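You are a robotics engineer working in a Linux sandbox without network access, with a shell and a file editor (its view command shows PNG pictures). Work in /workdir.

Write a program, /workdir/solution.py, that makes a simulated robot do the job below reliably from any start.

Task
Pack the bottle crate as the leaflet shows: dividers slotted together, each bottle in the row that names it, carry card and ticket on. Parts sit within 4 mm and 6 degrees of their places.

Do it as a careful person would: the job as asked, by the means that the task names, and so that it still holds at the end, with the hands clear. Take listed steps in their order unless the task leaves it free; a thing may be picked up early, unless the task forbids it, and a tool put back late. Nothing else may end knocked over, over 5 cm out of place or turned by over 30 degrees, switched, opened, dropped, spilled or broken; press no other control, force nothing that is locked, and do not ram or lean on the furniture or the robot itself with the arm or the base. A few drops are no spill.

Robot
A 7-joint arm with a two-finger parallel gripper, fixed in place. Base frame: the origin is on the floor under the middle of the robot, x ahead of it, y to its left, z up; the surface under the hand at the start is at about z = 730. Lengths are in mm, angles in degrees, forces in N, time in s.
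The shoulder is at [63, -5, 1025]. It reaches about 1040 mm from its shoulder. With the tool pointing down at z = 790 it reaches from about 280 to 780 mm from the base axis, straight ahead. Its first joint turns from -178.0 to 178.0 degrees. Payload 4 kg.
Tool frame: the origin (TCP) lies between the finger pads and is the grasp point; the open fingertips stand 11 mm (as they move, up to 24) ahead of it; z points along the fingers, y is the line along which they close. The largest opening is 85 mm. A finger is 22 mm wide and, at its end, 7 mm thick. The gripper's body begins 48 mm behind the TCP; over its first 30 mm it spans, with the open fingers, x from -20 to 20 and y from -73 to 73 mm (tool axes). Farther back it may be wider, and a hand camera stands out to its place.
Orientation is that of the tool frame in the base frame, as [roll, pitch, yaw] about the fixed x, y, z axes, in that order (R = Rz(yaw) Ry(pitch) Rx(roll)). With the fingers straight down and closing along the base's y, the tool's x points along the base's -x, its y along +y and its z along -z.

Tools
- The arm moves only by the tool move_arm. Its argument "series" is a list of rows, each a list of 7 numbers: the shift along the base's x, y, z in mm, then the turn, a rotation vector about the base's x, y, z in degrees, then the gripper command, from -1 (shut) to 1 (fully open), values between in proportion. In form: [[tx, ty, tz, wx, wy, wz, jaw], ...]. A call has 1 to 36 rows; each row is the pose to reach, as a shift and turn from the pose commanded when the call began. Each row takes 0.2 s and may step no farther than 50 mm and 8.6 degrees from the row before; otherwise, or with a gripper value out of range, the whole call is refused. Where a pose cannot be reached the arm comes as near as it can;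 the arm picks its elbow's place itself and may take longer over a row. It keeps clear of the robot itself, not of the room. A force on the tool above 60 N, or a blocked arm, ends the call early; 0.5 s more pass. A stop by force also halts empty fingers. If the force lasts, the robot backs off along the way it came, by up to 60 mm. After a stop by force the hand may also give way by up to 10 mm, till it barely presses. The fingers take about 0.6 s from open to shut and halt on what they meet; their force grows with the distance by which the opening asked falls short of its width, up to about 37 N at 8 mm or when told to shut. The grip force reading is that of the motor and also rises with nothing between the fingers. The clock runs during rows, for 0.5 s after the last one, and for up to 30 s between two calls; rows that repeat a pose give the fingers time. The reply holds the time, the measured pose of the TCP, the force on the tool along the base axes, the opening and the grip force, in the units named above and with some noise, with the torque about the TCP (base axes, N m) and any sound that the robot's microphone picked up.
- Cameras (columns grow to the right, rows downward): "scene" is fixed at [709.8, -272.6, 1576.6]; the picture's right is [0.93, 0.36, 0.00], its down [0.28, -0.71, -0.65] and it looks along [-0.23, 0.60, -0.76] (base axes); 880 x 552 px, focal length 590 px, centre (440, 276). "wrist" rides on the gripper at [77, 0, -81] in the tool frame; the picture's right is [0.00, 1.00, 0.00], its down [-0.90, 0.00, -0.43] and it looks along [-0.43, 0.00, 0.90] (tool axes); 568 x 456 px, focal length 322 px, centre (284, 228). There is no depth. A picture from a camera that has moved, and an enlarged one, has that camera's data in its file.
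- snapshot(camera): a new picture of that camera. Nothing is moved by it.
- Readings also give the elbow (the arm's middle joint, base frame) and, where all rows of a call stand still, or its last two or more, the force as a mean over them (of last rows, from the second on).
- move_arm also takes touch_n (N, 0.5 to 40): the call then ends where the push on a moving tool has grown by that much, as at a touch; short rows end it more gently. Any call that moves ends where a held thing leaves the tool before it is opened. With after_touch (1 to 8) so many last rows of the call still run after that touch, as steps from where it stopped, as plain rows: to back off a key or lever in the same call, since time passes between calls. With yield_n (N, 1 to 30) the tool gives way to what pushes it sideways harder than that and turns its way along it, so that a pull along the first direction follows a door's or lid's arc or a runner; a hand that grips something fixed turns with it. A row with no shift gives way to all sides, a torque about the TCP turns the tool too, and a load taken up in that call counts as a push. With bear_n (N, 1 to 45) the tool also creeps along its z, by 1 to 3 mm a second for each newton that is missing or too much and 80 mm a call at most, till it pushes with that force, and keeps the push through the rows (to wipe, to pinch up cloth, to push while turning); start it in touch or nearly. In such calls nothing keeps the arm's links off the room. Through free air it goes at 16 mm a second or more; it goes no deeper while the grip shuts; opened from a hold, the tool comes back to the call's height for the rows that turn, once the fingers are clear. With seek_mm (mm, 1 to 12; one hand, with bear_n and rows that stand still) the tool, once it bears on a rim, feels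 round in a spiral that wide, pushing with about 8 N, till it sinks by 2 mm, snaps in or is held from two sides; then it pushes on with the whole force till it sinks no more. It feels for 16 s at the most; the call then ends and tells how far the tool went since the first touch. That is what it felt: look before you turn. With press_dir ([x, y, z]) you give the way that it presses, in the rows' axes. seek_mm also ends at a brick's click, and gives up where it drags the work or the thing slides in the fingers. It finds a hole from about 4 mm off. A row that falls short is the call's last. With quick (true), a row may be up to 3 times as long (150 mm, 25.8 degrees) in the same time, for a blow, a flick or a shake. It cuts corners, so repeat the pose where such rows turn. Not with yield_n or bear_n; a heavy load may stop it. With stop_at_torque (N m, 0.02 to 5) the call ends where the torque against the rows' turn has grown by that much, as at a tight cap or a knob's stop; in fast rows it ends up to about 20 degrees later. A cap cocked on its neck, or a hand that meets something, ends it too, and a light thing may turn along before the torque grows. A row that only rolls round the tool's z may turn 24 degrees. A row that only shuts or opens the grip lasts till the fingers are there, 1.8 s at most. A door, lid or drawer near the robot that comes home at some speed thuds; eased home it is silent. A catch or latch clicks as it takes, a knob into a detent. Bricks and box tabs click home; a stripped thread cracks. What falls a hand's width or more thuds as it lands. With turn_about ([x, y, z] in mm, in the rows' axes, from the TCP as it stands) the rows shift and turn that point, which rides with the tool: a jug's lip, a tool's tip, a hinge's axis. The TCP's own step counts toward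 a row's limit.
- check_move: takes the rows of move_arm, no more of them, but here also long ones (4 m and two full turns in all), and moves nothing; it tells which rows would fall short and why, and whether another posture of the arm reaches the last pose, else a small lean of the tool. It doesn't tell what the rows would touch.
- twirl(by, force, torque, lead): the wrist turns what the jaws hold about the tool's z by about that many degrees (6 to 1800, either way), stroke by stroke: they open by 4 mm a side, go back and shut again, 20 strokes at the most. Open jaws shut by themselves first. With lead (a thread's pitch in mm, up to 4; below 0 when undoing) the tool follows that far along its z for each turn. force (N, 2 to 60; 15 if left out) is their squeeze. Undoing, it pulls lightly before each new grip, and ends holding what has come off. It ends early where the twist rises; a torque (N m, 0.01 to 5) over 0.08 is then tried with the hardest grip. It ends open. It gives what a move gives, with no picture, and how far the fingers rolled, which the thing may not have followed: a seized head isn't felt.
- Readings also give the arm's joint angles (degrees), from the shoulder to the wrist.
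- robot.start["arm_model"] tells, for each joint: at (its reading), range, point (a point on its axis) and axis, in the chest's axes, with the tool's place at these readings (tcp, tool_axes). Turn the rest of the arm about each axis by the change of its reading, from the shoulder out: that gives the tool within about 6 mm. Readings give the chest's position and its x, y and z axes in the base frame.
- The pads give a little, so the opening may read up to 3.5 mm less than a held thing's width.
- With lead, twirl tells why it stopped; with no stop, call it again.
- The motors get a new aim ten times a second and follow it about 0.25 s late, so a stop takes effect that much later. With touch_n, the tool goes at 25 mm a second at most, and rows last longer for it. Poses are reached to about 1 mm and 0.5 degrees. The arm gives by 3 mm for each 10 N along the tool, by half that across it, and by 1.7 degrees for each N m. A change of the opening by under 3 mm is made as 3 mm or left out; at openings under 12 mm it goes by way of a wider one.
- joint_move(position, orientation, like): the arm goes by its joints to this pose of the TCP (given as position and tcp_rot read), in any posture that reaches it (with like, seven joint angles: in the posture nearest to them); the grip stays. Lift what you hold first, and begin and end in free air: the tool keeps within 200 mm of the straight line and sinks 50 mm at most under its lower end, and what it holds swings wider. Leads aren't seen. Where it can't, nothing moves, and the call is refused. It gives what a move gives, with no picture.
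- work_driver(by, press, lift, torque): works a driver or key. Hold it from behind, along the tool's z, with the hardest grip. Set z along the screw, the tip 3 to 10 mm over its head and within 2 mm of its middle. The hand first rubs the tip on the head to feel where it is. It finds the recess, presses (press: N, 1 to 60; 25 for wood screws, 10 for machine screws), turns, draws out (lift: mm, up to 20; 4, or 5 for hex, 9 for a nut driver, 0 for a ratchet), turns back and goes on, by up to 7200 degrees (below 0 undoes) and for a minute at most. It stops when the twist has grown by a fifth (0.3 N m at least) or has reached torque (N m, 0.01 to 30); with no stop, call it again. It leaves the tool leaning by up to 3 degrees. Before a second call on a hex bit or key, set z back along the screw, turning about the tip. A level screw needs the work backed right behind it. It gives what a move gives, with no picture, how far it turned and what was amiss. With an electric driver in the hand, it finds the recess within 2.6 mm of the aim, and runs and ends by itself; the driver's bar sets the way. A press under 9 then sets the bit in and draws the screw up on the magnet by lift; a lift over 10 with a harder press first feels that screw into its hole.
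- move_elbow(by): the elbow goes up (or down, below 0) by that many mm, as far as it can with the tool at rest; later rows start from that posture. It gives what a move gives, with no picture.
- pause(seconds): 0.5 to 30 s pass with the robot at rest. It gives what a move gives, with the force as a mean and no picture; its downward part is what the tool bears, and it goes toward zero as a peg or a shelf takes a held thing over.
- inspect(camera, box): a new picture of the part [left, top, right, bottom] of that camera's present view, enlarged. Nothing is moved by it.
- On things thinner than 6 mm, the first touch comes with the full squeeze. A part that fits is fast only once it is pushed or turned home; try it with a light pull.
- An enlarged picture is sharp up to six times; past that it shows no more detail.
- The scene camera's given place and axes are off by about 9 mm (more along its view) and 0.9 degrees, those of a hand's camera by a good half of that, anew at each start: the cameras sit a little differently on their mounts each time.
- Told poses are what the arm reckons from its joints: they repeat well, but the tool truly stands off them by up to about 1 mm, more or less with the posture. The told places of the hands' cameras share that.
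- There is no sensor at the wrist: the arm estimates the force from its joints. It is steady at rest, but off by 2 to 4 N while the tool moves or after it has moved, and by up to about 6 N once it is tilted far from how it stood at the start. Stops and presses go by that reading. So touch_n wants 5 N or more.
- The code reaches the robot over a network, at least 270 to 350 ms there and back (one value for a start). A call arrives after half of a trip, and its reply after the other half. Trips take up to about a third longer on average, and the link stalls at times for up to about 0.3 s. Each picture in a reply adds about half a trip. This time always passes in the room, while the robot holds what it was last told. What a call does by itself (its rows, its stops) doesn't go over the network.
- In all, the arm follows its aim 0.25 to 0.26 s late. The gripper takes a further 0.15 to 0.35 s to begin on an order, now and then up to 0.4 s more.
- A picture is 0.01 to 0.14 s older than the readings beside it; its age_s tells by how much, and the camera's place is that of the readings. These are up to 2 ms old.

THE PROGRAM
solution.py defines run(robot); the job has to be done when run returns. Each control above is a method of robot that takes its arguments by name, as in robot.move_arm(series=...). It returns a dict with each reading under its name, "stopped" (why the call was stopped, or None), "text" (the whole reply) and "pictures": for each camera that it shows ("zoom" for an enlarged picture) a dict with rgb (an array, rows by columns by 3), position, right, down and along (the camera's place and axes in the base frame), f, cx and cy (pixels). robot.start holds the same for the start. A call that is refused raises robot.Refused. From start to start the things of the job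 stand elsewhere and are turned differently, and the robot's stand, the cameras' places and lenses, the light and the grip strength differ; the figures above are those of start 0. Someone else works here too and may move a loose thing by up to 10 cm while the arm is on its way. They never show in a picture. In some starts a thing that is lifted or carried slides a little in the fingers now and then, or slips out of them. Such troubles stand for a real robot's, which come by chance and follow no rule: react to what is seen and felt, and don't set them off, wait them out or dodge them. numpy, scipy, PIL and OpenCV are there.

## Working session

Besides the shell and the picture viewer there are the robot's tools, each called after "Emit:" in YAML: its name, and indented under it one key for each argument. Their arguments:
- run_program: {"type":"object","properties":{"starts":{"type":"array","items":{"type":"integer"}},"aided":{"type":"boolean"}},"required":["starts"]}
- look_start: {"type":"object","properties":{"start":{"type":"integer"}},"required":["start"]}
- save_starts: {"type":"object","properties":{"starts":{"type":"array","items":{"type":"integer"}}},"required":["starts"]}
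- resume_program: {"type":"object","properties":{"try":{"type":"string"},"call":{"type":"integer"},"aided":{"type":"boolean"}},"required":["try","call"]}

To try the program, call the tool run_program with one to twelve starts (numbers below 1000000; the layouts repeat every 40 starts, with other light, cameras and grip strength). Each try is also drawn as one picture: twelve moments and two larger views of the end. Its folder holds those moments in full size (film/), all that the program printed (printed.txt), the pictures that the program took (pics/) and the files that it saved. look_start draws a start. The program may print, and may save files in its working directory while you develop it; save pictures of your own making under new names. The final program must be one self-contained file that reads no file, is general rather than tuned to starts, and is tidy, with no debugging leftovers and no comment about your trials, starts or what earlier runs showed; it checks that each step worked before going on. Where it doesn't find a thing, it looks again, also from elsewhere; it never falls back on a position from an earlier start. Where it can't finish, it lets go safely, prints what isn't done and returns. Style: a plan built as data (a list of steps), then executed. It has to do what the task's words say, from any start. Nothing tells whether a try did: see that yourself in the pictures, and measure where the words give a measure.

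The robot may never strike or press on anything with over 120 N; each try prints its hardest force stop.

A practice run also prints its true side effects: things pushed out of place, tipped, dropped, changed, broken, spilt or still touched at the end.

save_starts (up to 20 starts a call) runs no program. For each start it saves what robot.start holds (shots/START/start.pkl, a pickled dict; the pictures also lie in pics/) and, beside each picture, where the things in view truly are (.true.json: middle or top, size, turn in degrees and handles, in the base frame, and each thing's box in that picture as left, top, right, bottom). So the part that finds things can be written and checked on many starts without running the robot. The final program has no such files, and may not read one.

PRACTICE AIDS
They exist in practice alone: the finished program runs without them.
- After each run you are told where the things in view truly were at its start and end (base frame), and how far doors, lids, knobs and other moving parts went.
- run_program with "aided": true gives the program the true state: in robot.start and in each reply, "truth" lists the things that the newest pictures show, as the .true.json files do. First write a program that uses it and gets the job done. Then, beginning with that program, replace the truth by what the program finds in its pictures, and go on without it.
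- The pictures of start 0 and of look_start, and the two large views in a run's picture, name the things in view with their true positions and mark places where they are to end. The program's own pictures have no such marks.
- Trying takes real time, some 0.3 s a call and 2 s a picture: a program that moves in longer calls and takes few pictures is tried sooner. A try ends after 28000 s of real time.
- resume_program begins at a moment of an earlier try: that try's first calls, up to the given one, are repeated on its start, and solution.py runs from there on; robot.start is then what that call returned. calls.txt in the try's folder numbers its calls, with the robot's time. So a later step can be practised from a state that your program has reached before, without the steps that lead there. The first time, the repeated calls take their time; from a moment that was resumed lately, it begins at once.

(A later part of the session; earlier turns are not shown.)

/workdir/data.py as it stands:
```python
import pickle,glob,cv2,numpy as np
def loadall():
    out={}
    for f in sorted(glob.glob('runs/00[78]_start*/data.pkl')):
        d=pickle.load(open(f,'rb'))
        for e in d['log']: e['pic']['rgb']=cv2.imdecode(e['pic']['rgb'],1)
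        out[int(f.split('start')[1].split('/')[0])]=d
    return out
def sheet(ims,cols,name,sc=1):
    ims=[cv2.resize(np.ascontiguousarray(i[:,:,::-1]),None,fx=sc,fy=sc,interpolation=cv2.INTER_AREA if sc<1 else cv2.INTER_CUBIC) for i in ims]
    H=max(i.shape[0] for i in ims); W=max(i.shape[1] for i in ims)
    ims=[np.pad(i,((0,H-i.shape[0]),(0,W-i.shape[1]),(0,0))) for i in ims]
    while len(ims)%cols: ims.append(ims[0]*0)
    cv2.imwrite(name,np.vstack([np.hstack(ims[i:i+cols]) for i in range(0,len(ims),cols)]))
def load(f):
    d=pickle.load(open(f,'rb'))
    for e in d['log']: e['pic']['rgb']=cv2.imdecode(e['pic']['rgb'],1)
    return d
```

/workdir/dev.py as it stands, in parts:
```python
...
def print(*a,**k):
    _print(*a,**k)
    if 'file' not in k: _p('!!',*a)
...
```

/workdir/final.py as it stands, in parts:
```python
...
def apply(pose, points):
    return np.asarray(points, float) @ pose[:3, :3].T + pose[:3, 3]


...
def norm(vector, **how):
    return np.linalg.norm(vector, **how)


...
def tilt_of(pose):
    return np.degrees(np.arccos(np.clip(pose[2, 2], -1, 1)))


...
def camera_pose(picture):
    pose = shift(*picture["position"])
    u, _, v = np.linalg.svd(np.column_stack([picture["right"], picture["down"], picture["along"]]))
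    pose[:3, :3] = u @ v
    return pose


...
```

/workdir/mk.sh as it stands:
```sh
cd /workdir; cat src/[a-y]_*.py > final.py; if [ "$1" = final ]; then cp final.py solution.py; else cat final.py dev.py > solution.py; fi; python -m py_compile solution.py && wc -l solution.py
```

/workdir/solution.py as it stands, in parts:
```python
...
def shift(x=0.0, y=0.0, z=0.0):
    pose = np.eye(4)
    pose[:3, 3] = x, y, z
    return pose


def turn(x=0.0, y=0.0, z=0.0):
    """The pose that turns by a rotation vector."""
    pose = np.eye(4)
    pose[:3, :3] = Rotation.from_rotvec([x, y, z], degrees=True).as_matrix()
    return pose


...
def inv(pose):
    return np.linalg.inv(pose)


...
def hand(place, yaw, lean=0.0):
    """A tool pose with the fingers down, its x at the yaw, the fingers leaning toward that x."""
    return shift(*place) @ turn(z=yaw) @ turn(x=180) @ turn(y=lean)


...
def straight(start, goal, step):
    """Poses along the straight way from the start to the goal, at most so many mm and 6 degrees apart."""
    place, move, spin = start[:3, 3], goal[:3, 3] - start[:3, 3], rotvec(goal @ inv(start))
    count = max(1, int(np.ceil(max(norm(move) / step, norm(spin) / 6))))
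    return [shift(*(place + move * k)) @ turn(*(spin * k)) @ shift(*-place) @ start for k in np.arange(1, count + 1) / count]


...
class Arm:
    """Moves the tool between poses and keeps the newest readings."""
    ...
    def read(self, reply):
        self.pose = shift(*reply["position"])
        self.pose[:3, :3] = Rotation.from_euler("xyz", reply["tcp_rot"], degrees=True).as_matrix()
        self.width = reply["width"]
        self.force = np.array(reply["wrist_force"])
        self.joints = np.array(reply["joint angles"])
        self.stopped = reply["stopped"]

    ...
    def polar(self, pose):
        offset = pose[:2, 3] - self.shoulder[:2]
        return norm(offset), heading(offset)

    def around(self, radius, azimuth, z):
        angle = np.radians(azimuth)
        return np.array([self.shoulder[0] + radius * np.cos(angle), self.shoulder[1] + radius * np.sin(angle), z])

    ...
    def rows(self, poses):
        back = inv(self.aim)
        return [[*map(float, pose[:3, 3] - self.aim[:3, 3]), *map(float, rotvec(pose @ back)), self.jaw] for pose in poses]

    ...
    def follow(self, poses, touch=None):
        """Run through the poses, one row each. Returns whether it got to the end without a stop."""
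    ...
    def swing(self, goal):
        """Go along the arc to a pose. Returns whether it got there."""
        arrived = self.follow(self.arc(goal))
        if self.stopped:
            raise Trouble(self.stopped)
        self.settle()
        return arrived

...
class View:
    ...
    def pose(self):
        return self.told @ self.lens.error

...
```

Emit:
run_program:
  starts: [44]
  aided: true

```text
start 44: the program ran to its end; ended at 2 s after 6 calls; force stops 0; side effects: none; picture: runs/039_start44/film.png
truly, at the start (base frame, mm): bottle crate middle [449.0, 7.0, 780.0], turned -87.0 degrees; short divider middle [275.0, 400.0, 767.0], turned -90.0 degrees; short divider middle [309.0, 401.0, 767.0], turned -90.0 degrees; short divider middle [343.0, 401.0, 767.0], turned -90.0 degrees; long divider middle [377.0, 356.0, 767.0], turned -90.0 degrees; long divider middle [411.0, 356.0, 767.0], turned -90.0 degrees; carry card middle [517.0, 357.0, 765.0], turned -90.0 degrees; round ticket middle [310.0, 261.0, 756.0], turned -90.0 degrees; small olive oil bottle middle [485.0, -265.0, 792.0], turned 169.0 degrees; small olive oil bottle middle [325.0, -350.0, 792.0], turned -16.0 degrees; small olive oil bottle middle [565.0, -180.0, 792.0], turned -117.0 degrees; small vinegar bottle middle [405.0, -265.0, 792.0], turned 58.0 degrees; small vinegar bottle middle [325.0, -180.0, 792.0], turned -90.0 degrees; small vinegar bottle middle [565.0, -350.0, 792.0], turned -43.0 degrees; small date syrup bottle middle [405.0, -350.0, 792.0], turned 95.0 degrees; small date syrup bottle middle [485.0, -350.0, 792.0], turned -154.0 degrees
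truly, at the end (base frame, mm): bottle crate middle [449.0, 7.0, 780.0], turned -87.0 degrees; short divider middle [275.0, 400.0, 767.0], turned -90.0 degrees; short divider middle [309.0, 401.0, 767.0], turned -90.0 degrees; short divider middle [343.0, 401.0, 767.0], turned -90.0 degrees; long divider middle [377.0, 356.0, 767.0], turned -90.0 degrees; long divider middle [411.0, 356.0, 767.0], turned -90.0 degrees; carry card middle [517.0, 357.0, 765.0], turned -90.0 degrees; round ticket middle [310.0, 261.0, 756.0], turned -90.0 degrees; small olive oil bottle middle [485.0, -265.0, 792.0], turned 169.0 degrees; small olive oil bottle middle [325.0, -350.0, 792.0], turned -16.0 degrees; small olive oil bottle middle [565.0, -180.0, 792.0], turned -117.0 degrees; small vinegar bottle middle [405.0, -265.0, 792.0], turned 58.0 degrees; small vinegar bottle middle [325.0, -180.0, 792.0], turned -90.0 degrees; small vinegar bottle middle [565.0, -350.0, 792.0], turned -43.0 degrees; small date syrup bottle middle [405.0, -350.0, 792.0], turned 95.0 degrees; small date syrup bottle middle [485.0, -350.0, 792.0], turned -154.0 degrees
0 refused it found no way there; nothing moved
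1 refused it found no way there; nothing moved
2 refused it found no way there; nothing moved
3 refused it found no way there; nothing moved
4 refused it found no way there; nothing moved
5 refused it found no way there; nothing moved
```

```bash
cd /workdir && ls runs/039_start44/pics
```

```text
000_scene.json
000_scene.png
000_wrist.json
000_wrist.png
```

```bash
cd /workdir && sh mk.sh final >/dev/null && cat >> solution.py <<'EOF'

def run(robot):
    a=Arm(robot)
    a.swing(hand((420,-300,1150),0))
    for p,x,z in (((380,-280,1200),30,0),((330,-200,1280),60,0),((280,-150,1380),90,0),((250,-130,1420),100,15),((200,-130,1450),105,25)):
        ok=a.follow(straight(a.aim,shift(*p)@turn(z=z)@turn(x=x)@hand((0,0,0),0),25)); print(ok,a.stopped,a.pose[:3,3].round(),a.joints.round())
        if x>=90: robot.snapshot(camera='wrist')
EOF
```

```text
(no output)
```

Emit:
run_program:
  starts: [44]
  aided: true

```text
start 44: the program ran to its end; ended at 15 s after 10 calls; force stops 0; side effects: none; picture: runs/040_start44/film.png
truly, at the start (base frame, mm): bottle crate middle [449.0, 7.0, 780.0], turned -87.0 degrees; short divider middle [275.0, 400.0, 767.0], turned -90.0 degrees; short divider middle [309.0, 401.0, 767.0], turned -90.0 degrees; short divider middle [343.0, 401.0, 767.0], turned -90.0 degrees; long divider middle [377.0, 356.0, 767.0], turned -90.0 degrees; long divider middle [411.0, 356.0, 767.0], turned -90.0 degrees; carry card middle [517.0, 357.0, 765.0], turned -90.0 degrees; round ticket middle [310.0, 261.0, 756.0], turned -90.0 degrees; small olive oil bottle middle [485.0, -265.0, 792.0], turned 169.0 degrees; small olive oil bottle middle [325.0, -350.0, 792.0], turned -16.0 degrees; small olive oil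 bottle middle [565.0, -180.0, 792.0], turned -117.0 degrees; small vinegar bottle middle [405.0, -265.0, 792.0], turned 58.0 degrees; small vinegar bottle middle [325.0, -180.0, 792.0], turned -90.0 degrees; small vinegar bottle middle [565.0, -350.0, 792.0], turned -43.0 degrees; small date syrup bottle middle [405.0, -350.0, 792.0], turned 95.0 degrees; small date syrup bottle middle [485.0, -350.0, 792.0], turned -154.0 degrees
truly, at the end (base frame, mm): bottle crate middle [449.0, 7.0, 780.0], turned -87.0 degrees; short divider middle [275.0, 400.0, 767.0], turned -90.0 degrees; short divider middle [309.0, 401.0, 767.0], turned -90.0 degrees; short divider middle [343.0, 401.0, 767.0], turned -90.0 degrees; long divider middle [377.0, 356.0, 767.0], turned -90.0 degrees; long divider middle [411.0, 356.0, 767.0], turned -90.0 degrees; carry card middle [517.0, 357.0, 765.0], turned -90.0 degrees; round ticket middle [310.0, 261.0, 756.0], turned -90.0 degrees; small olive oil bottle middle [485.0, -265.0, 792.0], turned 169.0 degrees; small olive oil bottle middle [325.0, -350.0, 792.0], turned -16.0 degrees; small olive oil bottle middle [565.0, -180.0, 792.0], turned -117.0 degrees; small vinegar bottle middle [405.0, -265.0, 792.0], turned 58.0 degrees; small vinegar bottle middle [325.0, -180.0, 792.0], turned -90.0 degrees; small vinegar bottle middle [565.0, -350.0, 792.0], turned -43.0 degrees; small date syrup bottle middle [405.0, -350.0, 792.0], turned 95.0 degrees; small date syrup bottle middle [485.0, -350.0, 792.0], turned -154.0 degrees
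False None [ 392. -286. 1182.] [-61.  31. -25.  45.  -4. 117.  36.]
False None [ 391. -285. 1185.] [-63.  32. -30.  45.  -2. 118.  34.]
False None [ 390. -284. 1185.] [-66.  32. -37.  45.   1. 118.  32.]
False None [ 390. -282. 1186.] [-66.  32. -37.  45.   1. 118.  32.]
False None [ 388. -282. 1187.] [-68.  33. -41.  46.   3. 117.  30.]
```

```bash
cd /workdir && ls runs/040_start44/pics; python - <<'EOF'
import cv2,glob
f=sorted(glob.glob('runs/040_start44/pics/*wrist.png'))[1:]
cv2.imwrite('tmp/a.png',cv2.hconcat([cv2.rotate(cv2.imread(x),cv2.ROTATE_90_CLOCKWISE) for x in f[-3:]]))
EOF
```

```text
000_scene.json
000_scene.png
000_wrist.json
000_wrist.png
008_wrist.json
008_wrist.png
010_wrist.json
010_wrist.png
012_wrist.json
012_wrist.png
```

View /workdir/tmp/a.png

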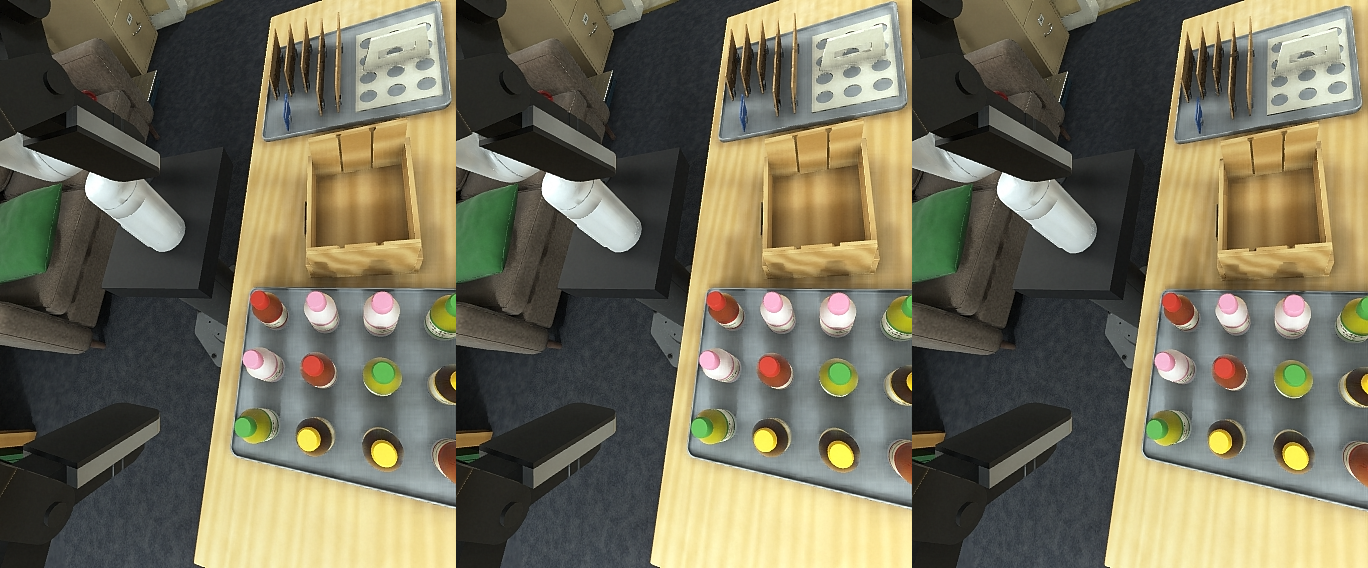

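```bash
cd /workdir && sh mk.sh final >/dev/null && cat >> solution.py <<'EOF'

def run(robot):
    a=Arm(robot)
    def probe(name,poses):
        t=robot.check_move(series=a.rows(poses))['text']; print(name,'|',t[:150].replace('\n',' '))
    for n,v in (('up',(0,0,1)),('down',(0,0,-1)),('+x',(1,0,0)),('-x',(-1,0,0)),('+y',(0,1,0)),('-y',(0,-1,0))):
        probe(n,[shift(*(np.array(v)*k))@a.aim for k in range(5,101,5)])
    here=a.polar(a.aim)[1]; goal=hand(a.around(540,here,1120),here+90,15)
    arc=a.arc(goal); probe('arc',arc); print([p[:3,3].round().tolist() for p in arc[:3]],len(arc))
    c=shift(*a.shoulder)
    for k in range(1,7):
        ok=a.follow([c@turn(z=-5)@inv(c)@a.aim]); print(ok,a.stopped,a.joints.round())
    for k in range(6):
        probe(f'up at {a.polar(a.aim)[1]:.0f}',[shift(z=k)@a.aim for k in range(10,201,10)])
        ok=a.follow([c@turn(z=-6)@inv(c)@a.aim])
EOF
```

```text
(no output)
```

Emit:
run_program:
  starts: [161]
  aided: true

```text
start 161: the program ran to its end; ended at 18 s after 25 calls; force stops 0; side effects: none; picture: runs/041_start161/film.png
truly, at the start (base frame, mm): bottle crate middle [248.0, 454.0, 780.0], turned -45.0 degrees; short divider middle [-93.0, 571.0, 767.0], turned -45.0 degrees; short divider middle [-69.0, 595.0, 767.0], turned -45.0 degrees; short divider middle [-45.0, 619.0, 767.0], turned -45.0 degrees; long divider middle [11.0, 612.0, 767.0], turned -45.0 degrees; long divider middle [35.0, 636.0, 767.0], turned -45.0 degrees; carry card middle [109.0, 711.0, 765.0], turned -45.0 degrees; round ticket middle [30.0, 497.0, 756.0], turned -45.0 degrees; small olive oil bottle middle [495.0, 262.0, 792.0], turned -146.0 degrees; small olive oil bottle middle [442.0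, 89.0, 792.0], turned 29.0 degrees; small olive oil bottle middle [491.0, 378.0, 792.0], turned -72.0 degrees; small vinegar bottle middle [438.0, 205.0, 792.0], turned 103.0 degrees; small vinegar bottle middle [322.0, 209.0, 792.0], turned -45.0 degrees; small vinegar bottle middle [612.0, 258.0, 792.0], turned 2.0 degrees; small date syrup bottle middle [498.0, 145.0, 792.0], turned 140.0 degrees; small date syrup bottle middle [555.0, 202.0, 792.0], turned -109.0 degrees
truly, at the end (base frame, mm): bottle crate middle [248.0, 454.0, 780.0], turned -45.0 degrees; short divider middle [-93.0, 571.0, 767.0], turned -45.0 degrees; short divider middle [-69.0, 595.0, 767.0], turned -45.0 degrees; short divider middle [-45.0, 619.0, 767.0], turned -45.0 degrees; long divider middle [11.0, 612.0, 767.0], turned -45.0 degrees; long divider middle [35.0, 636.0, 767.0], turned -45.0 degrees; carry card middle [109.0, 711.0, 765.0], turned -45.0 degrees; round ticket middle [30.0, 497.0, 756.0], turned -45.0 degrees; small olive oil bottle middle [495.0, 262.0, 792.0], turned -146.0 degrees; small olive oil bottle middle [442.0, 89.0, 792.0], turned 29.0 degrees; small olive oil bottle middle [491.0, 378.0, 792.0], turned -72.0 degrees; small vinegar bottle middle [438.0, 205.0, 792.0], turned 103.0 degrees; small vinegar bottle middle [322.0, 209.0, 792.0], turned -45.0 degrees; small vinegar bottle middle [612.0, 258.0, 792.0], turned 2.0 degrees; small date syrup bottle middle [498.0, 145.0, 792.0], turned 140.0 degrees; small date syrup bottle middle [555.0, 202.0, 792.0], turned -109.0 degrees
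up | every row is in reach
down | every row is in reach
+x | every row is in reach
-x | every row is in reach
+y | every row is in reach
-y | every row is in reach
arc | every row is in reach
[[89.0, 401.0, 1090.0], [92.0, 435.0, 1098.0], [94.0, 470.0, 1105.0]] 5
True None [82.  8.  1. 91. -0. 81. 95.]
True None [78.  8.  3. 92. -0. 81. 95.]
True None [75.  8.  5. 92. -1. 81. 95.]
True None [72.  8.  7. 92. -1. 81. 95.]
True None [69.  8.  9. 92. -1. 81. 96.]
True None [65.  8. 11. 92. -2. 81. 96.]
up at 56 | would fall short: row 20 (row 20: joint 6 at its end (1 is at the shoulder); short by 9.0 mm and 0.0 degrees; no clear posture reaches the last pose f
up at 50 | would fall short: row 20 (row 20: joint 6 at its end (1 is at the shoulder); short by 9.0 mm and 0.0 degrees; no clear posture reaches the last pose f
up at 44 | would fall short: row 20 (row 20: joint 6 at its end (1 is at the shoulder); short by 9.0 mm and 0.0 degrees; no clear posture reaches the last pose f
up at 38 | would fall short: row 20 (row 20: joint 6 at its end (1 is at the shoulder); short by 9.0 mm and 0.0 degrees; no clear posture reaches the last pose f
up at 32 | would fall short: row 20 (row 20: joint 6 at its end (1 is at the shoulder); short by 9.0 mm and 0.0 degrees; no clear posture reaches the last pose f
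up at 26 | would fall short: row 20 (row 20: joint 6 at its end (1 is at the shoulder); short by 10.0 mm and 0.0 degrees; no clear posture reaches the last pose
```

```bash
cd /workdir && sh mk.sh final >/dev/null && cat >> solution.py <<'EOF'

def run(robot):
    a=Arm(robot); home=a.aim.copy()
    def go(name,poses):
        out=robot.move_arm(series=a.rows(poses)); a.read(out); a.aim=a.pose.copy()
        print(name,(out['stopped'] or '')[:70],a.pose[:3,3].round(),a.joints.round(),np.round(out['elbow']))
        out=robot.move_arm(series=a.rows(straight(a.aim,home,10)+[home])); a.read(out); a.aim=a.pose.copy()
        if out['stopped']: print('  back',out['stopped'][:70])
    here=a.polar(a.aim)[1]; goal=hand(a.around(540,here,1120),here+90,15)
    go('arc',a.arc(goal))
    go('up',[shift(z=k)@a.aim for k in range(4,61,4)])
    go('out',[shift(y=k)@a.aim for k in range(8,201,8)])
    go('-x',[shift(x=-k)@a.aim for k in range(4,81,4)])
    go('lean',[a.aim@turn(y=k) for k in range(1,16)])
EOF
```

```text
(no output)
```

Emit:
run_program:
  starts: [161]
  aided: true

```text
start 161: the program ran to its end; ended at 15 s after 10 calls; force stops 0; side effects: none; picture: runs/042_start161/film.png
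truly, at the start (base frame, mm): bottle crate middle [248.0, 454.0, 780.0], turned -45.0 degrees; short divider middle [-93.0, 571.0, 767.0], turned -45.0 degrees; short divider middle [-69.0, 595.0, 767.0], turned -45.0 degrees; short divider middle [-45.0, 619.0, 767.0], turned -45.0 degrees; long divider middle [11.0, 612.0, 767.0], turned -45.0 degrees; long divider middle [35.0, 636.0, 767.0], turned -45.0 degrees; carry card middle [109.0, 711.0, 765.0], turned -45.0 degrees; round ticket middle [30.0, 497.0, 756.0], turned -45.0 degrees; small olive oil bottle middle [495.0, 262.0, 792.0], turned -146.0 degrees; small olive oil bottle middle [442.0, 89.0, 792.0], turned 29.0 degrees; small olive oil bottle middle [491.0, 378.0, 792.0], turned -72.0 degrees; small vinegar bottle middle [438.0, 205.0, 792.0], turned 103.0 degrees; small vinegar bottle middle [322.0, 209.0, 792.0], turned -45.0 degrees; small vinegar bottle middle [612.0, 258.0, 792.0], turned 2.0 degrees; small date syrup bottle middle [498.0, 145.0, 792.0], turned 140.0 degrees; small date syrup bottle middle [555.0, 202.0, 792.0], turned -109.0 degrees
truly, at the end (base frame, mm): bottle crate middle [248.0, 454.0, 780.0], turned -45.0 degrees; short divider middle [-93.0, 571.0, 767.0], turned -45.0 degrees; short divider middle [-69.0, 595.0, 767.0], turned -45.0 degrees; short divider middle [-45.0, 619.0, 767.0], turned -45.0 degrees; long divider middle [11.0, 612.0, 767.0], turned -45.0 degrees; long divider middle [35.0, 636.0, 767.0], turned -45.0 degrees; carry card middle [109.0, 711.0, 765.0], turned -45.0 degrees; round ticket middle [30.0, 497.0, 756.0], turned -45.0 degrees; small olive oil bottle middle [495.0, 262.0, 792.0], turned -146.0 degrees; small olive oil bottle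 middle [442.0, 89.0, 792.0], turned 29.0 degrees; small olive oil bottle middle [491.0, 378.0, 792.0], turned -72.0 degrees; small vinegar bottle middle [438.0, 205.0, 792.0], turned 103.0 degrees; small vinegar bottle middle [322.0, 209.0, 792.0], turned -45.0 degrees; small vinegar bottle middle [612.0, 258.0, 792.0], turned 2.0 degrees; small date syrup bottle middle [498.0, 145.0, 792.0], turned 140.0 degrees; small date syrup bottle middle [555.0, 202.0, 792.0], turned -109.0 degrees
arc stopped in row 2: the arm was blocked (forearm on the robot's body); t [  88.  370. 1085.] [85.  8. -0. 91. -0. 81. 94.] [  71.   57. 1442.]
up stopped in row 3: the arm was blocked (forearm on the robot's body); t [  88.  366. 1086.] [85.  8. -1. 91.  0. 82. 94.] [  71.   57. 1442.]
out stopped in row 3: the arm was blocked (forearm on the robot's body); t [  89.  370. 1085.] [85.  8. -1. 91.  0. 81. 94.] [  71.   57. 1442.]
-x stopped in row 4: the arm was blocked (forearm on the robot's body); t [  82.  365. 1082.] [85.  8. -2. 92.  0. 81. 93.] [  70.   56. 1442.]
lean  [  87.  368. 1084.] [ 75.  10.   1.  90. -15.  84. 109.] [  84.   69. 1439.]
```

```bash
cd /workdir && awk -F'[][ ]' '$2>=28 && $2<=150' runs/038_start174/log.txt | grep -v "tints\|rival" | cut -c1-170 | head -64
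```

```text
[37 117s] stock crate(445,58) olive(485,-265) olive(565,-179) vineg(325,-180) rose (405,-180) rose (485,-180) vineg(405,-265) olive(325,-350) rose (325,-265) vineg(565,-3
[37 117s] long divider lean 0 strain 0 joints [ 14.  36. -53.  80.  20.  74.  69.]
[41 149s]    take long divider sup 0.93 e 0.93 n 210 d [ 0.2 -0.1  0. ] [0.  0.  0.1] truth[-1.3 -0.3  0. ] yaw 0.2 tilt 0
[43 151s]    take long divider sup 1.00 e 1.00 n 90 d [5.  0.3 0. ] [0. 0. 0.] truth[-6.2 -0.6  0. ] yaw 0.2 tilt 0
[44 154s]    feel short -0.2 [-0.6  2.2  0.4] 20.0
[47 160s]    picked [ 26.  32. -34.  87.  19.  66.  25.] 2.7
[49 163s]    check_crate crate sup 0.94 e 0.88 n 378 d [-0.1 -0.5  0. ] [ 0.  0. -0.] truth[0.9 0.6 0. ] yaw -0.1 tilt 0
[51 172s]    feel short 2.1 [0.  0.1 4.5] 2.7
[53 176s]    let go [-17.  29. -36. 105.  21.  53.  72.]
[54 176s]    check_crate crate sup 0.97 e 0.91 n 389 d [0. 0. 0.] [0.  0.  0.2] truth[ 0.7 -0.4  0. ] yaw -0.2 tilt 0
[54 176s]    shown_in_place long divider sup 0.99 e 1.00 n 86 d [0.  0.4 0. ] [0.  0.  0.1] truth[-0.1 -0.6  0. ] yaw -0.4 tilt 0
[54 176s] long divider lean 0 strain 0 joints [-17.  29. -36. 105.  21.  53.  72.]
[58 181s]    take long divider sup 0.99 e 1.00 n 213 d [0.3 0.1 0. ] [0. 0. 0.] truth[-0.8 -0.7  0. ] yaw 0.2 tilt 0
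[60 183s]    take long divider sup 1.00 e 1.00 n 91 d [ 1.6 -0.3  0. ] [ 0.  0. -0.] truth[-2.4 -0.4  0. ] yaw 0.2 tilt 0
[61 186s]    feel short 0.1 [-0.8  1.  -0.3] 20.0
[64 192s]    picked [ 26.  34. -31.  83.  18.  68.  29.] 2.7
[66 195s]    check_crate crate sup 0.92 e 0.86 n 408 d [-0.1  0.2  0. ] [ 0.  0. -0.] truth[ 0.7 -0.6  0. ] yaw -0.2 tilt 0
[68 204s]    feel short 2.4 [-1.3  0.7  5. ] 2.7
[70 208s]    let go [-18.  23. -35. 113.  17.  49.  74.]
[71 208s]    check_crate crate sup 0.96 e 0.89 n 399 d [ 0.3 -0.5  0. ] [0. 0. 0.] truth[ 0.5 -0.2  0. ] yaw -0.2 tilt 0
[71 208s]    shown_in_place long divider sup 0.88 e 1.00 n 86 d [-0.   0.3  0. ] [0.  0.  0.2] truth[ 0.8 -0.3  0. ] yaw -0.4 tilt 0
[71 208s] short divider lean 0 strain 0 joints [-18.  23. -35. 113.  17.  49.  74.]
[75 213s]    take short divider sup 0.96 e 0.91 n 189 d [-0.2  0.1  0. ] [ 0.  0. -0.] truth[-1.   0.3  0. ] yaw 0.3 tilt 0
[77 216s]    take short divider sup 1.00 e 1.00 n 96 d [-0.   0.1  0. ] [ 0.  0. -0.] truth[-0.9  0.2  0. ] yaw 0.3 tilt 0
[78 219s]    feel short 0.4 [-0.3  1.  -0.3] 20.0
[81 225s]    picked [ 40.  29. -31.  92.  16.  64.  12.] 2.7
[83 228s]    check_crate crate sup 0.91 e 0.90 n 484 d [-0.1  0.5  0. ] [0. 0. 0.] truth[ 0.6 -0.6  0. ] yaw -0.2 tilt 0
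[85 237s]    feel short 2.6 [-1.5  1.6  6. ] 2.7
[87 241s]    let go [  4.  22.  -7. 110.   4.  49.  -2.]
[88 241s]    check_crate crate sup 0.89 e 0.85 n 427 d [0.1 0.  0. ] [ 0.  0. -0.] truth[ 0.4 -0.7  0. ] yaw -0.2 tilt 0
[88 241s]    shown_in_place short divider sup 0.86 e 0.79 n 90 d [ 0.  -0.5  0. ] [0.  0.  0.1] truth[-1.   0.3  0. ] yaw -0.3 tilt 0
[88 241s] short divider lean 0 strain 0 joints [  4.  22.  -7. 110.   4.  49.  -2.]
[92 247s]    take short divider sup 1.00 e 1.00 n 189 d [-0.3  0.2  0. ] [ 0.  0. -0.] truth[-0.6 -0.   0. ] yaw 0.2 tilt 0
[94 249s]    take short divider sup 1.00 e 1.00 n 97 d [ 0.  -0.2  0. ] [0.  0.  0.1] truth[-0.6  0.2  0. ] yaw 0.1 tilt 0
[95 252s]    feel short 0.0 [0.5 0.9 1.3] 20.0
[98 258s]    stop: stopped in row 4: the held thing left the tool; the commanded pose is now the measured one [-0.2  1.9 -0.5] 0.0
[98 258s] !! short divider: stopped in row 4: the held thing left the tool; the commanded pose is now the measured one
[99 260s]    let go [ 39.  33. -28.  91.  17.  61.  16.]
[115 283s]    check_crate crate sup 1.00 e 1.00 n 16 d [-2.6  2.8  0. ] [ 0.   0.  -0.2] truth[ 3.4 -2.9  0. ] yaw -0.1 tilt 0
[121 299s]    shown_in_place short divider sup 0.22 e 0.11 n 268 d [-0.  -0.5  0. ] [ 0.   0.  -0.1] 
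[127 322s] stock crate(445,58) olive(485,-265) olive(565,-180) rose (325,-265) vineg(405,-265) vineg(565,-350) rose (405,-180) vineg(325,-180) rose (485,-180) date (565,-
[127 322s] short divider lean 15 strain 0 joints [ 47.  27.   6.  82. -13.  72.  96.]
[131 335s]    take short divider sup 1.00 e 1.00 n 150 d [-0.4 -0.1  0. ] [ 0.   0.  -0.1] truth[-0.4 -0.2  0. ] yaw 0.1 tilt 0
[133 338s]    take short divider sup 1.00 e 1.00 n 77 d [0. 0. 0.] [0. 0. 0.] truth[-0.4 -0.2  0. ] yaw 0.1 tilt 0
[134 340s]    feel short -0.4 [-1.6  1.6  1.5] 20.0
[137 346s]    picked [ 58.  23.  15. 100. -21.  49.  56.] 2.7
[139 350s]    check_crate crate sup 0.92 e 0.87 n 459 d [0.1 0.1 0. ] [ 0.  0. -0.] truth[ 0.5 -0.5  0. ] yaw -0.2 tilt 0
[141 357s]    stop: stopped in row 11: the force on the tool changed by as much as was asked; the commanded po [0.5 1.7 0.2] 2.7
[141 357s]    feel short 49.8 [0.5 1.7 0.2] 2.7
[144 360s]    check_crate crate sup 0.89 e 0.85 n 440 d [-0.5 -2.5  0. ] [0.  0.  0.8] truth[0.6 0.1 0. ] yaw -0.1 tilt 0
[146 368s]    stop: stopped in row 15: the force on the tool changed by as much as was asked; the commanded po [-0.1  0.3  1.2] 2.7
[146 368s]    feel short 17.8 [-0.1  0.3  1.2] 2.7
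[148 372s]    let go [ 50.  15.  40. 127. -21.  28.  16.]
```

```bash
cd /workdir && cat > t45.py <<'EOF'
from lib import *
import sys
# pose of the held plate in the tool frame, by the truth
for r in sys.argv[1:]:
  for run in sorted(glob.glob(f'runs/{r}*')):
    d=load(f'{run}/data.pkl'); out=[]
    for e in d['log']:
        if 'line_up' not in e['tag'] or not e['truth']: continue
        tool=camera_pose(e['pic'])@inv(d['mount'])
        for t in e['truth']:
            if ('divider' in t['name'] or 'ticket' in t['name']) and t['centre'][2]>860:
                lean=180-tilt_of(tool); c=np.array(t['centre'])-apply(tool,[0,0,24])
                ax=tool[:3,0]*[1,1,0]; ax/=norm(ax); h=22-14 if 'ticket' in t['name'] else 33-18
                if 'ticket' in t['name']: continue
                out.append(f"{t['name'][0]}{lean:.0f}:{c@ax:.1f},{c[2]+h:.1f},t{t['tilt']}")
    print(run[5:],' '.join(out))
EOF
python t45.py 038 035 020; awk -F'[][ ]' '$2>=148 && $2<=185' runs/038_start174/log.txt | grep -v "tints\|rival" | cut -c1-170
```

```text
038_start160 l0:0.3,-3.9,t0 l0:-0.6,0.6,t0 s1:1.6,-0.3,t0 s0:-0.0,-0.4,t0 s15:0.2,-0.9,t0
038_start161 
038_start162 l0:0.6,-0.2,t0 l0:-0.0,0.0,t0 s0:-0.4,0.2,t0 s0:1.2,1.1,t0 s0:0.6,0.7,t0
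038_start164 l0:-0.7,-0.3,t0 l0:-0.4,-0.2,t0 s1:-1.1,0.3,t0 s0:-0.9,0.8,t0 s0:-1.2,-0.2,t0
038_start166 l0:0.9,-0.9,t0 l0:0.5,0.3,t1 s0:2.1,-0.9,t0 s0:1.3,-0.6,t0 s0:1.5,-0.6,t0
038_start168 l0:-0.2,0.5,t0 l0:-0.2,-0.8,t0 s0:0.0,-0.4,t0 s0:-0.1,-0.3,t0 s0:0.5,-0.2,t0
038_start170 l10:-1.4,-0.2,t0 l15:-1.2,-0.0,t0 s5:0.3,0.2,t0 s10:0.2,1.0,t0 s10:-0.3,1.2,t0
038_start172 l0:-0.5,-2.9,t0 l0:-0.5,-0.6,t0 s0:-1.1,-0.6,t0 s0:-1.2,-0.2,t0 s0:-1.8,-1.0,t0
038_start174 l0:-1.0,0.0,t0 l0:-0.7,-0.3,t0 s0:-0.8,-0.7,t0 s15:-2.9,-16.0,t8 s15:-4.9,-16.4,t5
038_start176 l0:-1.1,0.0,t0 l0:-1.4,-0.4,t0 s0:-0.8,0.2,t1 s0:-1.3,-0.0,t0 s0:-1.1,-0.2,t0
038_start177 l0:-2.0,0.8,t0 l0:-1.6,0.3,t0 s0:0.5,0.3,t1 s0:-0.9,-4.4,t0 s0:0.0,-7.4,t0
038_start179 l0:-1.1,-0.3,t0 l0:-0.3,-0.4,t0 s0:0.1,-0.3,t0 s0:0.8,-0.9,t0 s0:1.0,-0.5,t0
035_start120 l0:-0.3,-0.2,t0 l0:0.1,-0.9,t0 s0:-0.1,0.2,t0 s0:-0.1,-0.2,t0 s0:-0.2,-1.5,t0
035_start123 l0:-1.0,0.2,t0 l0:-0.2,-0.4,t0 s0:0.2,-0.1,t0 s0:-0.6,-0.2,t0 s0:-0.2,-0.4,t0
035_start125 l0:-0.5,-0.2,t0 l0:-0.0,-0.7,t0 s0:0.6,-0.6,t0 s0:-0.9,-0.2,t0 s15:1.4,8.9,t8 s15:1.5,9.6,t9 s14:1.4,9.7,t10 s15:1.6,9.1,t10 s15:1.2,9.5,t11 s15:1.4,9.4,t11
035_start127 l0:0.8,0.1,t0 l0:0.0,-3.6,t0 s0:0.1,-0.5,t0 s0:0.7,-4.9,t0 s0:0.5,-5.4,t0
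035_start129 l0:-0.6,-0.2,t0 l0:-0.4,-0.7,t0 s0:-0.4,-0.4,t0 s0:0.3,-0.7,t0 s0:0.5,0.0,t0
035_start131 l0:-0.3,-0.1,t0 l5:-0.0,-0.6,t0 s0:-0.2,0.2,t0 s0:-0.1,-0.1,t0 s0:-0.4,-0.3,t0
035_start133 l0:0.4,-0.1,t0 l0:-0.6,-1.0,t0 s0:0.1,-0.0,t0 s0:0.4,-0.6,t0 s0:-0.1,-1.0,t0
035_start135 l0:1.0,0.0,t0 l0:1.9,-0.4,t0 s1:1.3,-1.1,t0 s1:0.8,-0.8,t0 s1:1.2,-0.7,t0
035_start137 l0:-1.2,0.4,t0 l0:-0.2,-0.0,t0 s0:0.2,0.1,t0 s0:0.4,0.6,t0 s0:-0.0,-0.2,t0
035_start138 l0:-0.7,0.0,t0 l0:-0.6,0.2,t0 s0:-1.0,0.4,t0 s1:-0.5,0.1,t0 s0:-0.3,0.6,t0
035_start139 l0:-0.5,-0.9,t0 l0:-0.2,0.2,t0 s0:-2.2,0.4,t0 s0:-1.0,-0.1,t0 s0:-1.2,-0.3,t0
035_start82 l0:1.1,-4.1,t0 l0:0.7,-0.3,t0 s0:0.1,0.3,t0 s0:0.4,-1.1,t0 s0:0.9,-0.3,t0
020_start41 l0:-0.1,-0.3,t0 l0:0.4,0.2,t0 s0:0.8,-0.3,t0 s0:0.9,-0.6,t0 s0:-0.5,-1.0,t0
020_start42 l0:-0.7,-0.2,t0 l0:-0.6,-0.4,t0 s0:-0.4,-0.1,t0 s0:0.2,-0.4,t0 s0:-0.5,-13.9,t1 s0:0.2,-14.5,t1 s0:0.0,-14.3,t0 s0:-0.0,-13.8,t0 s0:-0.1,-14.2,t0 s0:0.2,-13.8,t2
020_start43 l0:-1.3,0.1,t0 l0:-0.2,-4.8,t0 s1:0.6,0.2,t0 s0:0.7,-0.6,t0 s0:1.4,-0.0,t0
020_start44 l0:-0.1,-0.3,t0 l0:-0.1,-0.6,t0 s0:-1.3,-0.6,t0 s0:-0.1,-0.6,t0 s0:-0.0,-0.3,t0
020_start46 l0:0.9,-0.6,t0 l0:0.1,-0.4,t0 s0:0.2,-0.2,t0 s0:0.7,-1.0,t0 s0:-0.4,0.2,t0
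020_start47 l0:0.5,0.3,t0 l0:-0.3,-0.0,t0 s0:0.5,-0.8,t0 s0:-0.8,0.1,t0 s0:-0.2,-0.1,t0
020_start48 l0:0.3,-0.3,t0 l0:0.1,-0.7,t0 s0:-0.1,-1.1,t0 s0:1.2,-0.5,t0 s0:0.5,-0.7,t0
020_start49 l0:-0.6,-0.6,t0 l0:0.4,-0.3,t0 s0:1.1,-0.8,t0 s0:1.1,-0.3,t0 s0:1.1,-0.7,t0
020_start50 l10:0.7,-0.7,t0 l15:0.8,-0.5,t0 s5:-0.3,-0.5,t0 s10:1.0,-0.3,t0 s10:0.3,-0.2,t0
020_start53 l0:2.6,-5.7,t0 l0:-2.1,0.1,t0 s0:0.1,-0.5,t0 s0:0.1,1.1,t0 s0:0.6,0.1,t0
020_start54 l0:-0.9,0.0,t0 l0:0.0,0.2,t0 s0:0.6,0.4,t0 s0:-0.1,0.7,t0 s0:0.3,-0.5,t0
020_start57 l0:-1.3,-0.1,t0 l0:-1.9,-5.3,t0 s0:-1.9,-0.1,t0 s0:-0.9,-0.6,t0 s0:-0.6,-0.2,t0
[148 372s]    let go [ 50.  15.  40. 127. -21.  28.  16.]
[151 378s]    feel short 5.1 [-0.8  0.9 10. ] 0.0
[153 379s]    check_crate crate sup 0.85 e 0.85 n 425 d [-0.3 -5.9  0. ] [0.  0.  1.6] truth[ 0.5 -0.1  0. ] yaw 0.3 tilt 0
[159 392s]    shown_in_place short divider sup 0.81 e 0.71 n 266 d [ 0.  -0.5  0. ] [ 0.   0.  -0.1] truth[-0.1 -0.   0. ] yaw 0.4 tilt 1
[159 392s] !! short divider: it was not found
[175 417s]    check_crate crate sup 0.00 e 0.00 n 0 d [0. 0. 0.] [0. 0. 0.] truth[0.8 0.2 0. ] yaw 0.3 tilt 0
[182 438s]    shown_in_place short divider sup 0.19 e 0.07 n 266 d [ 0.  -2.4  0. ] [0. 0. 1.] 
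[182 438s] stock crate(436,58) olive(486,-265) vineg(565,-349) vineg(405,-265) rose (325,-265) vineg(325,-180) rose (405,-180) rose (485,-180) date (405,-350) olive(325,-
[182 438s] !! short divider: it was not found
```

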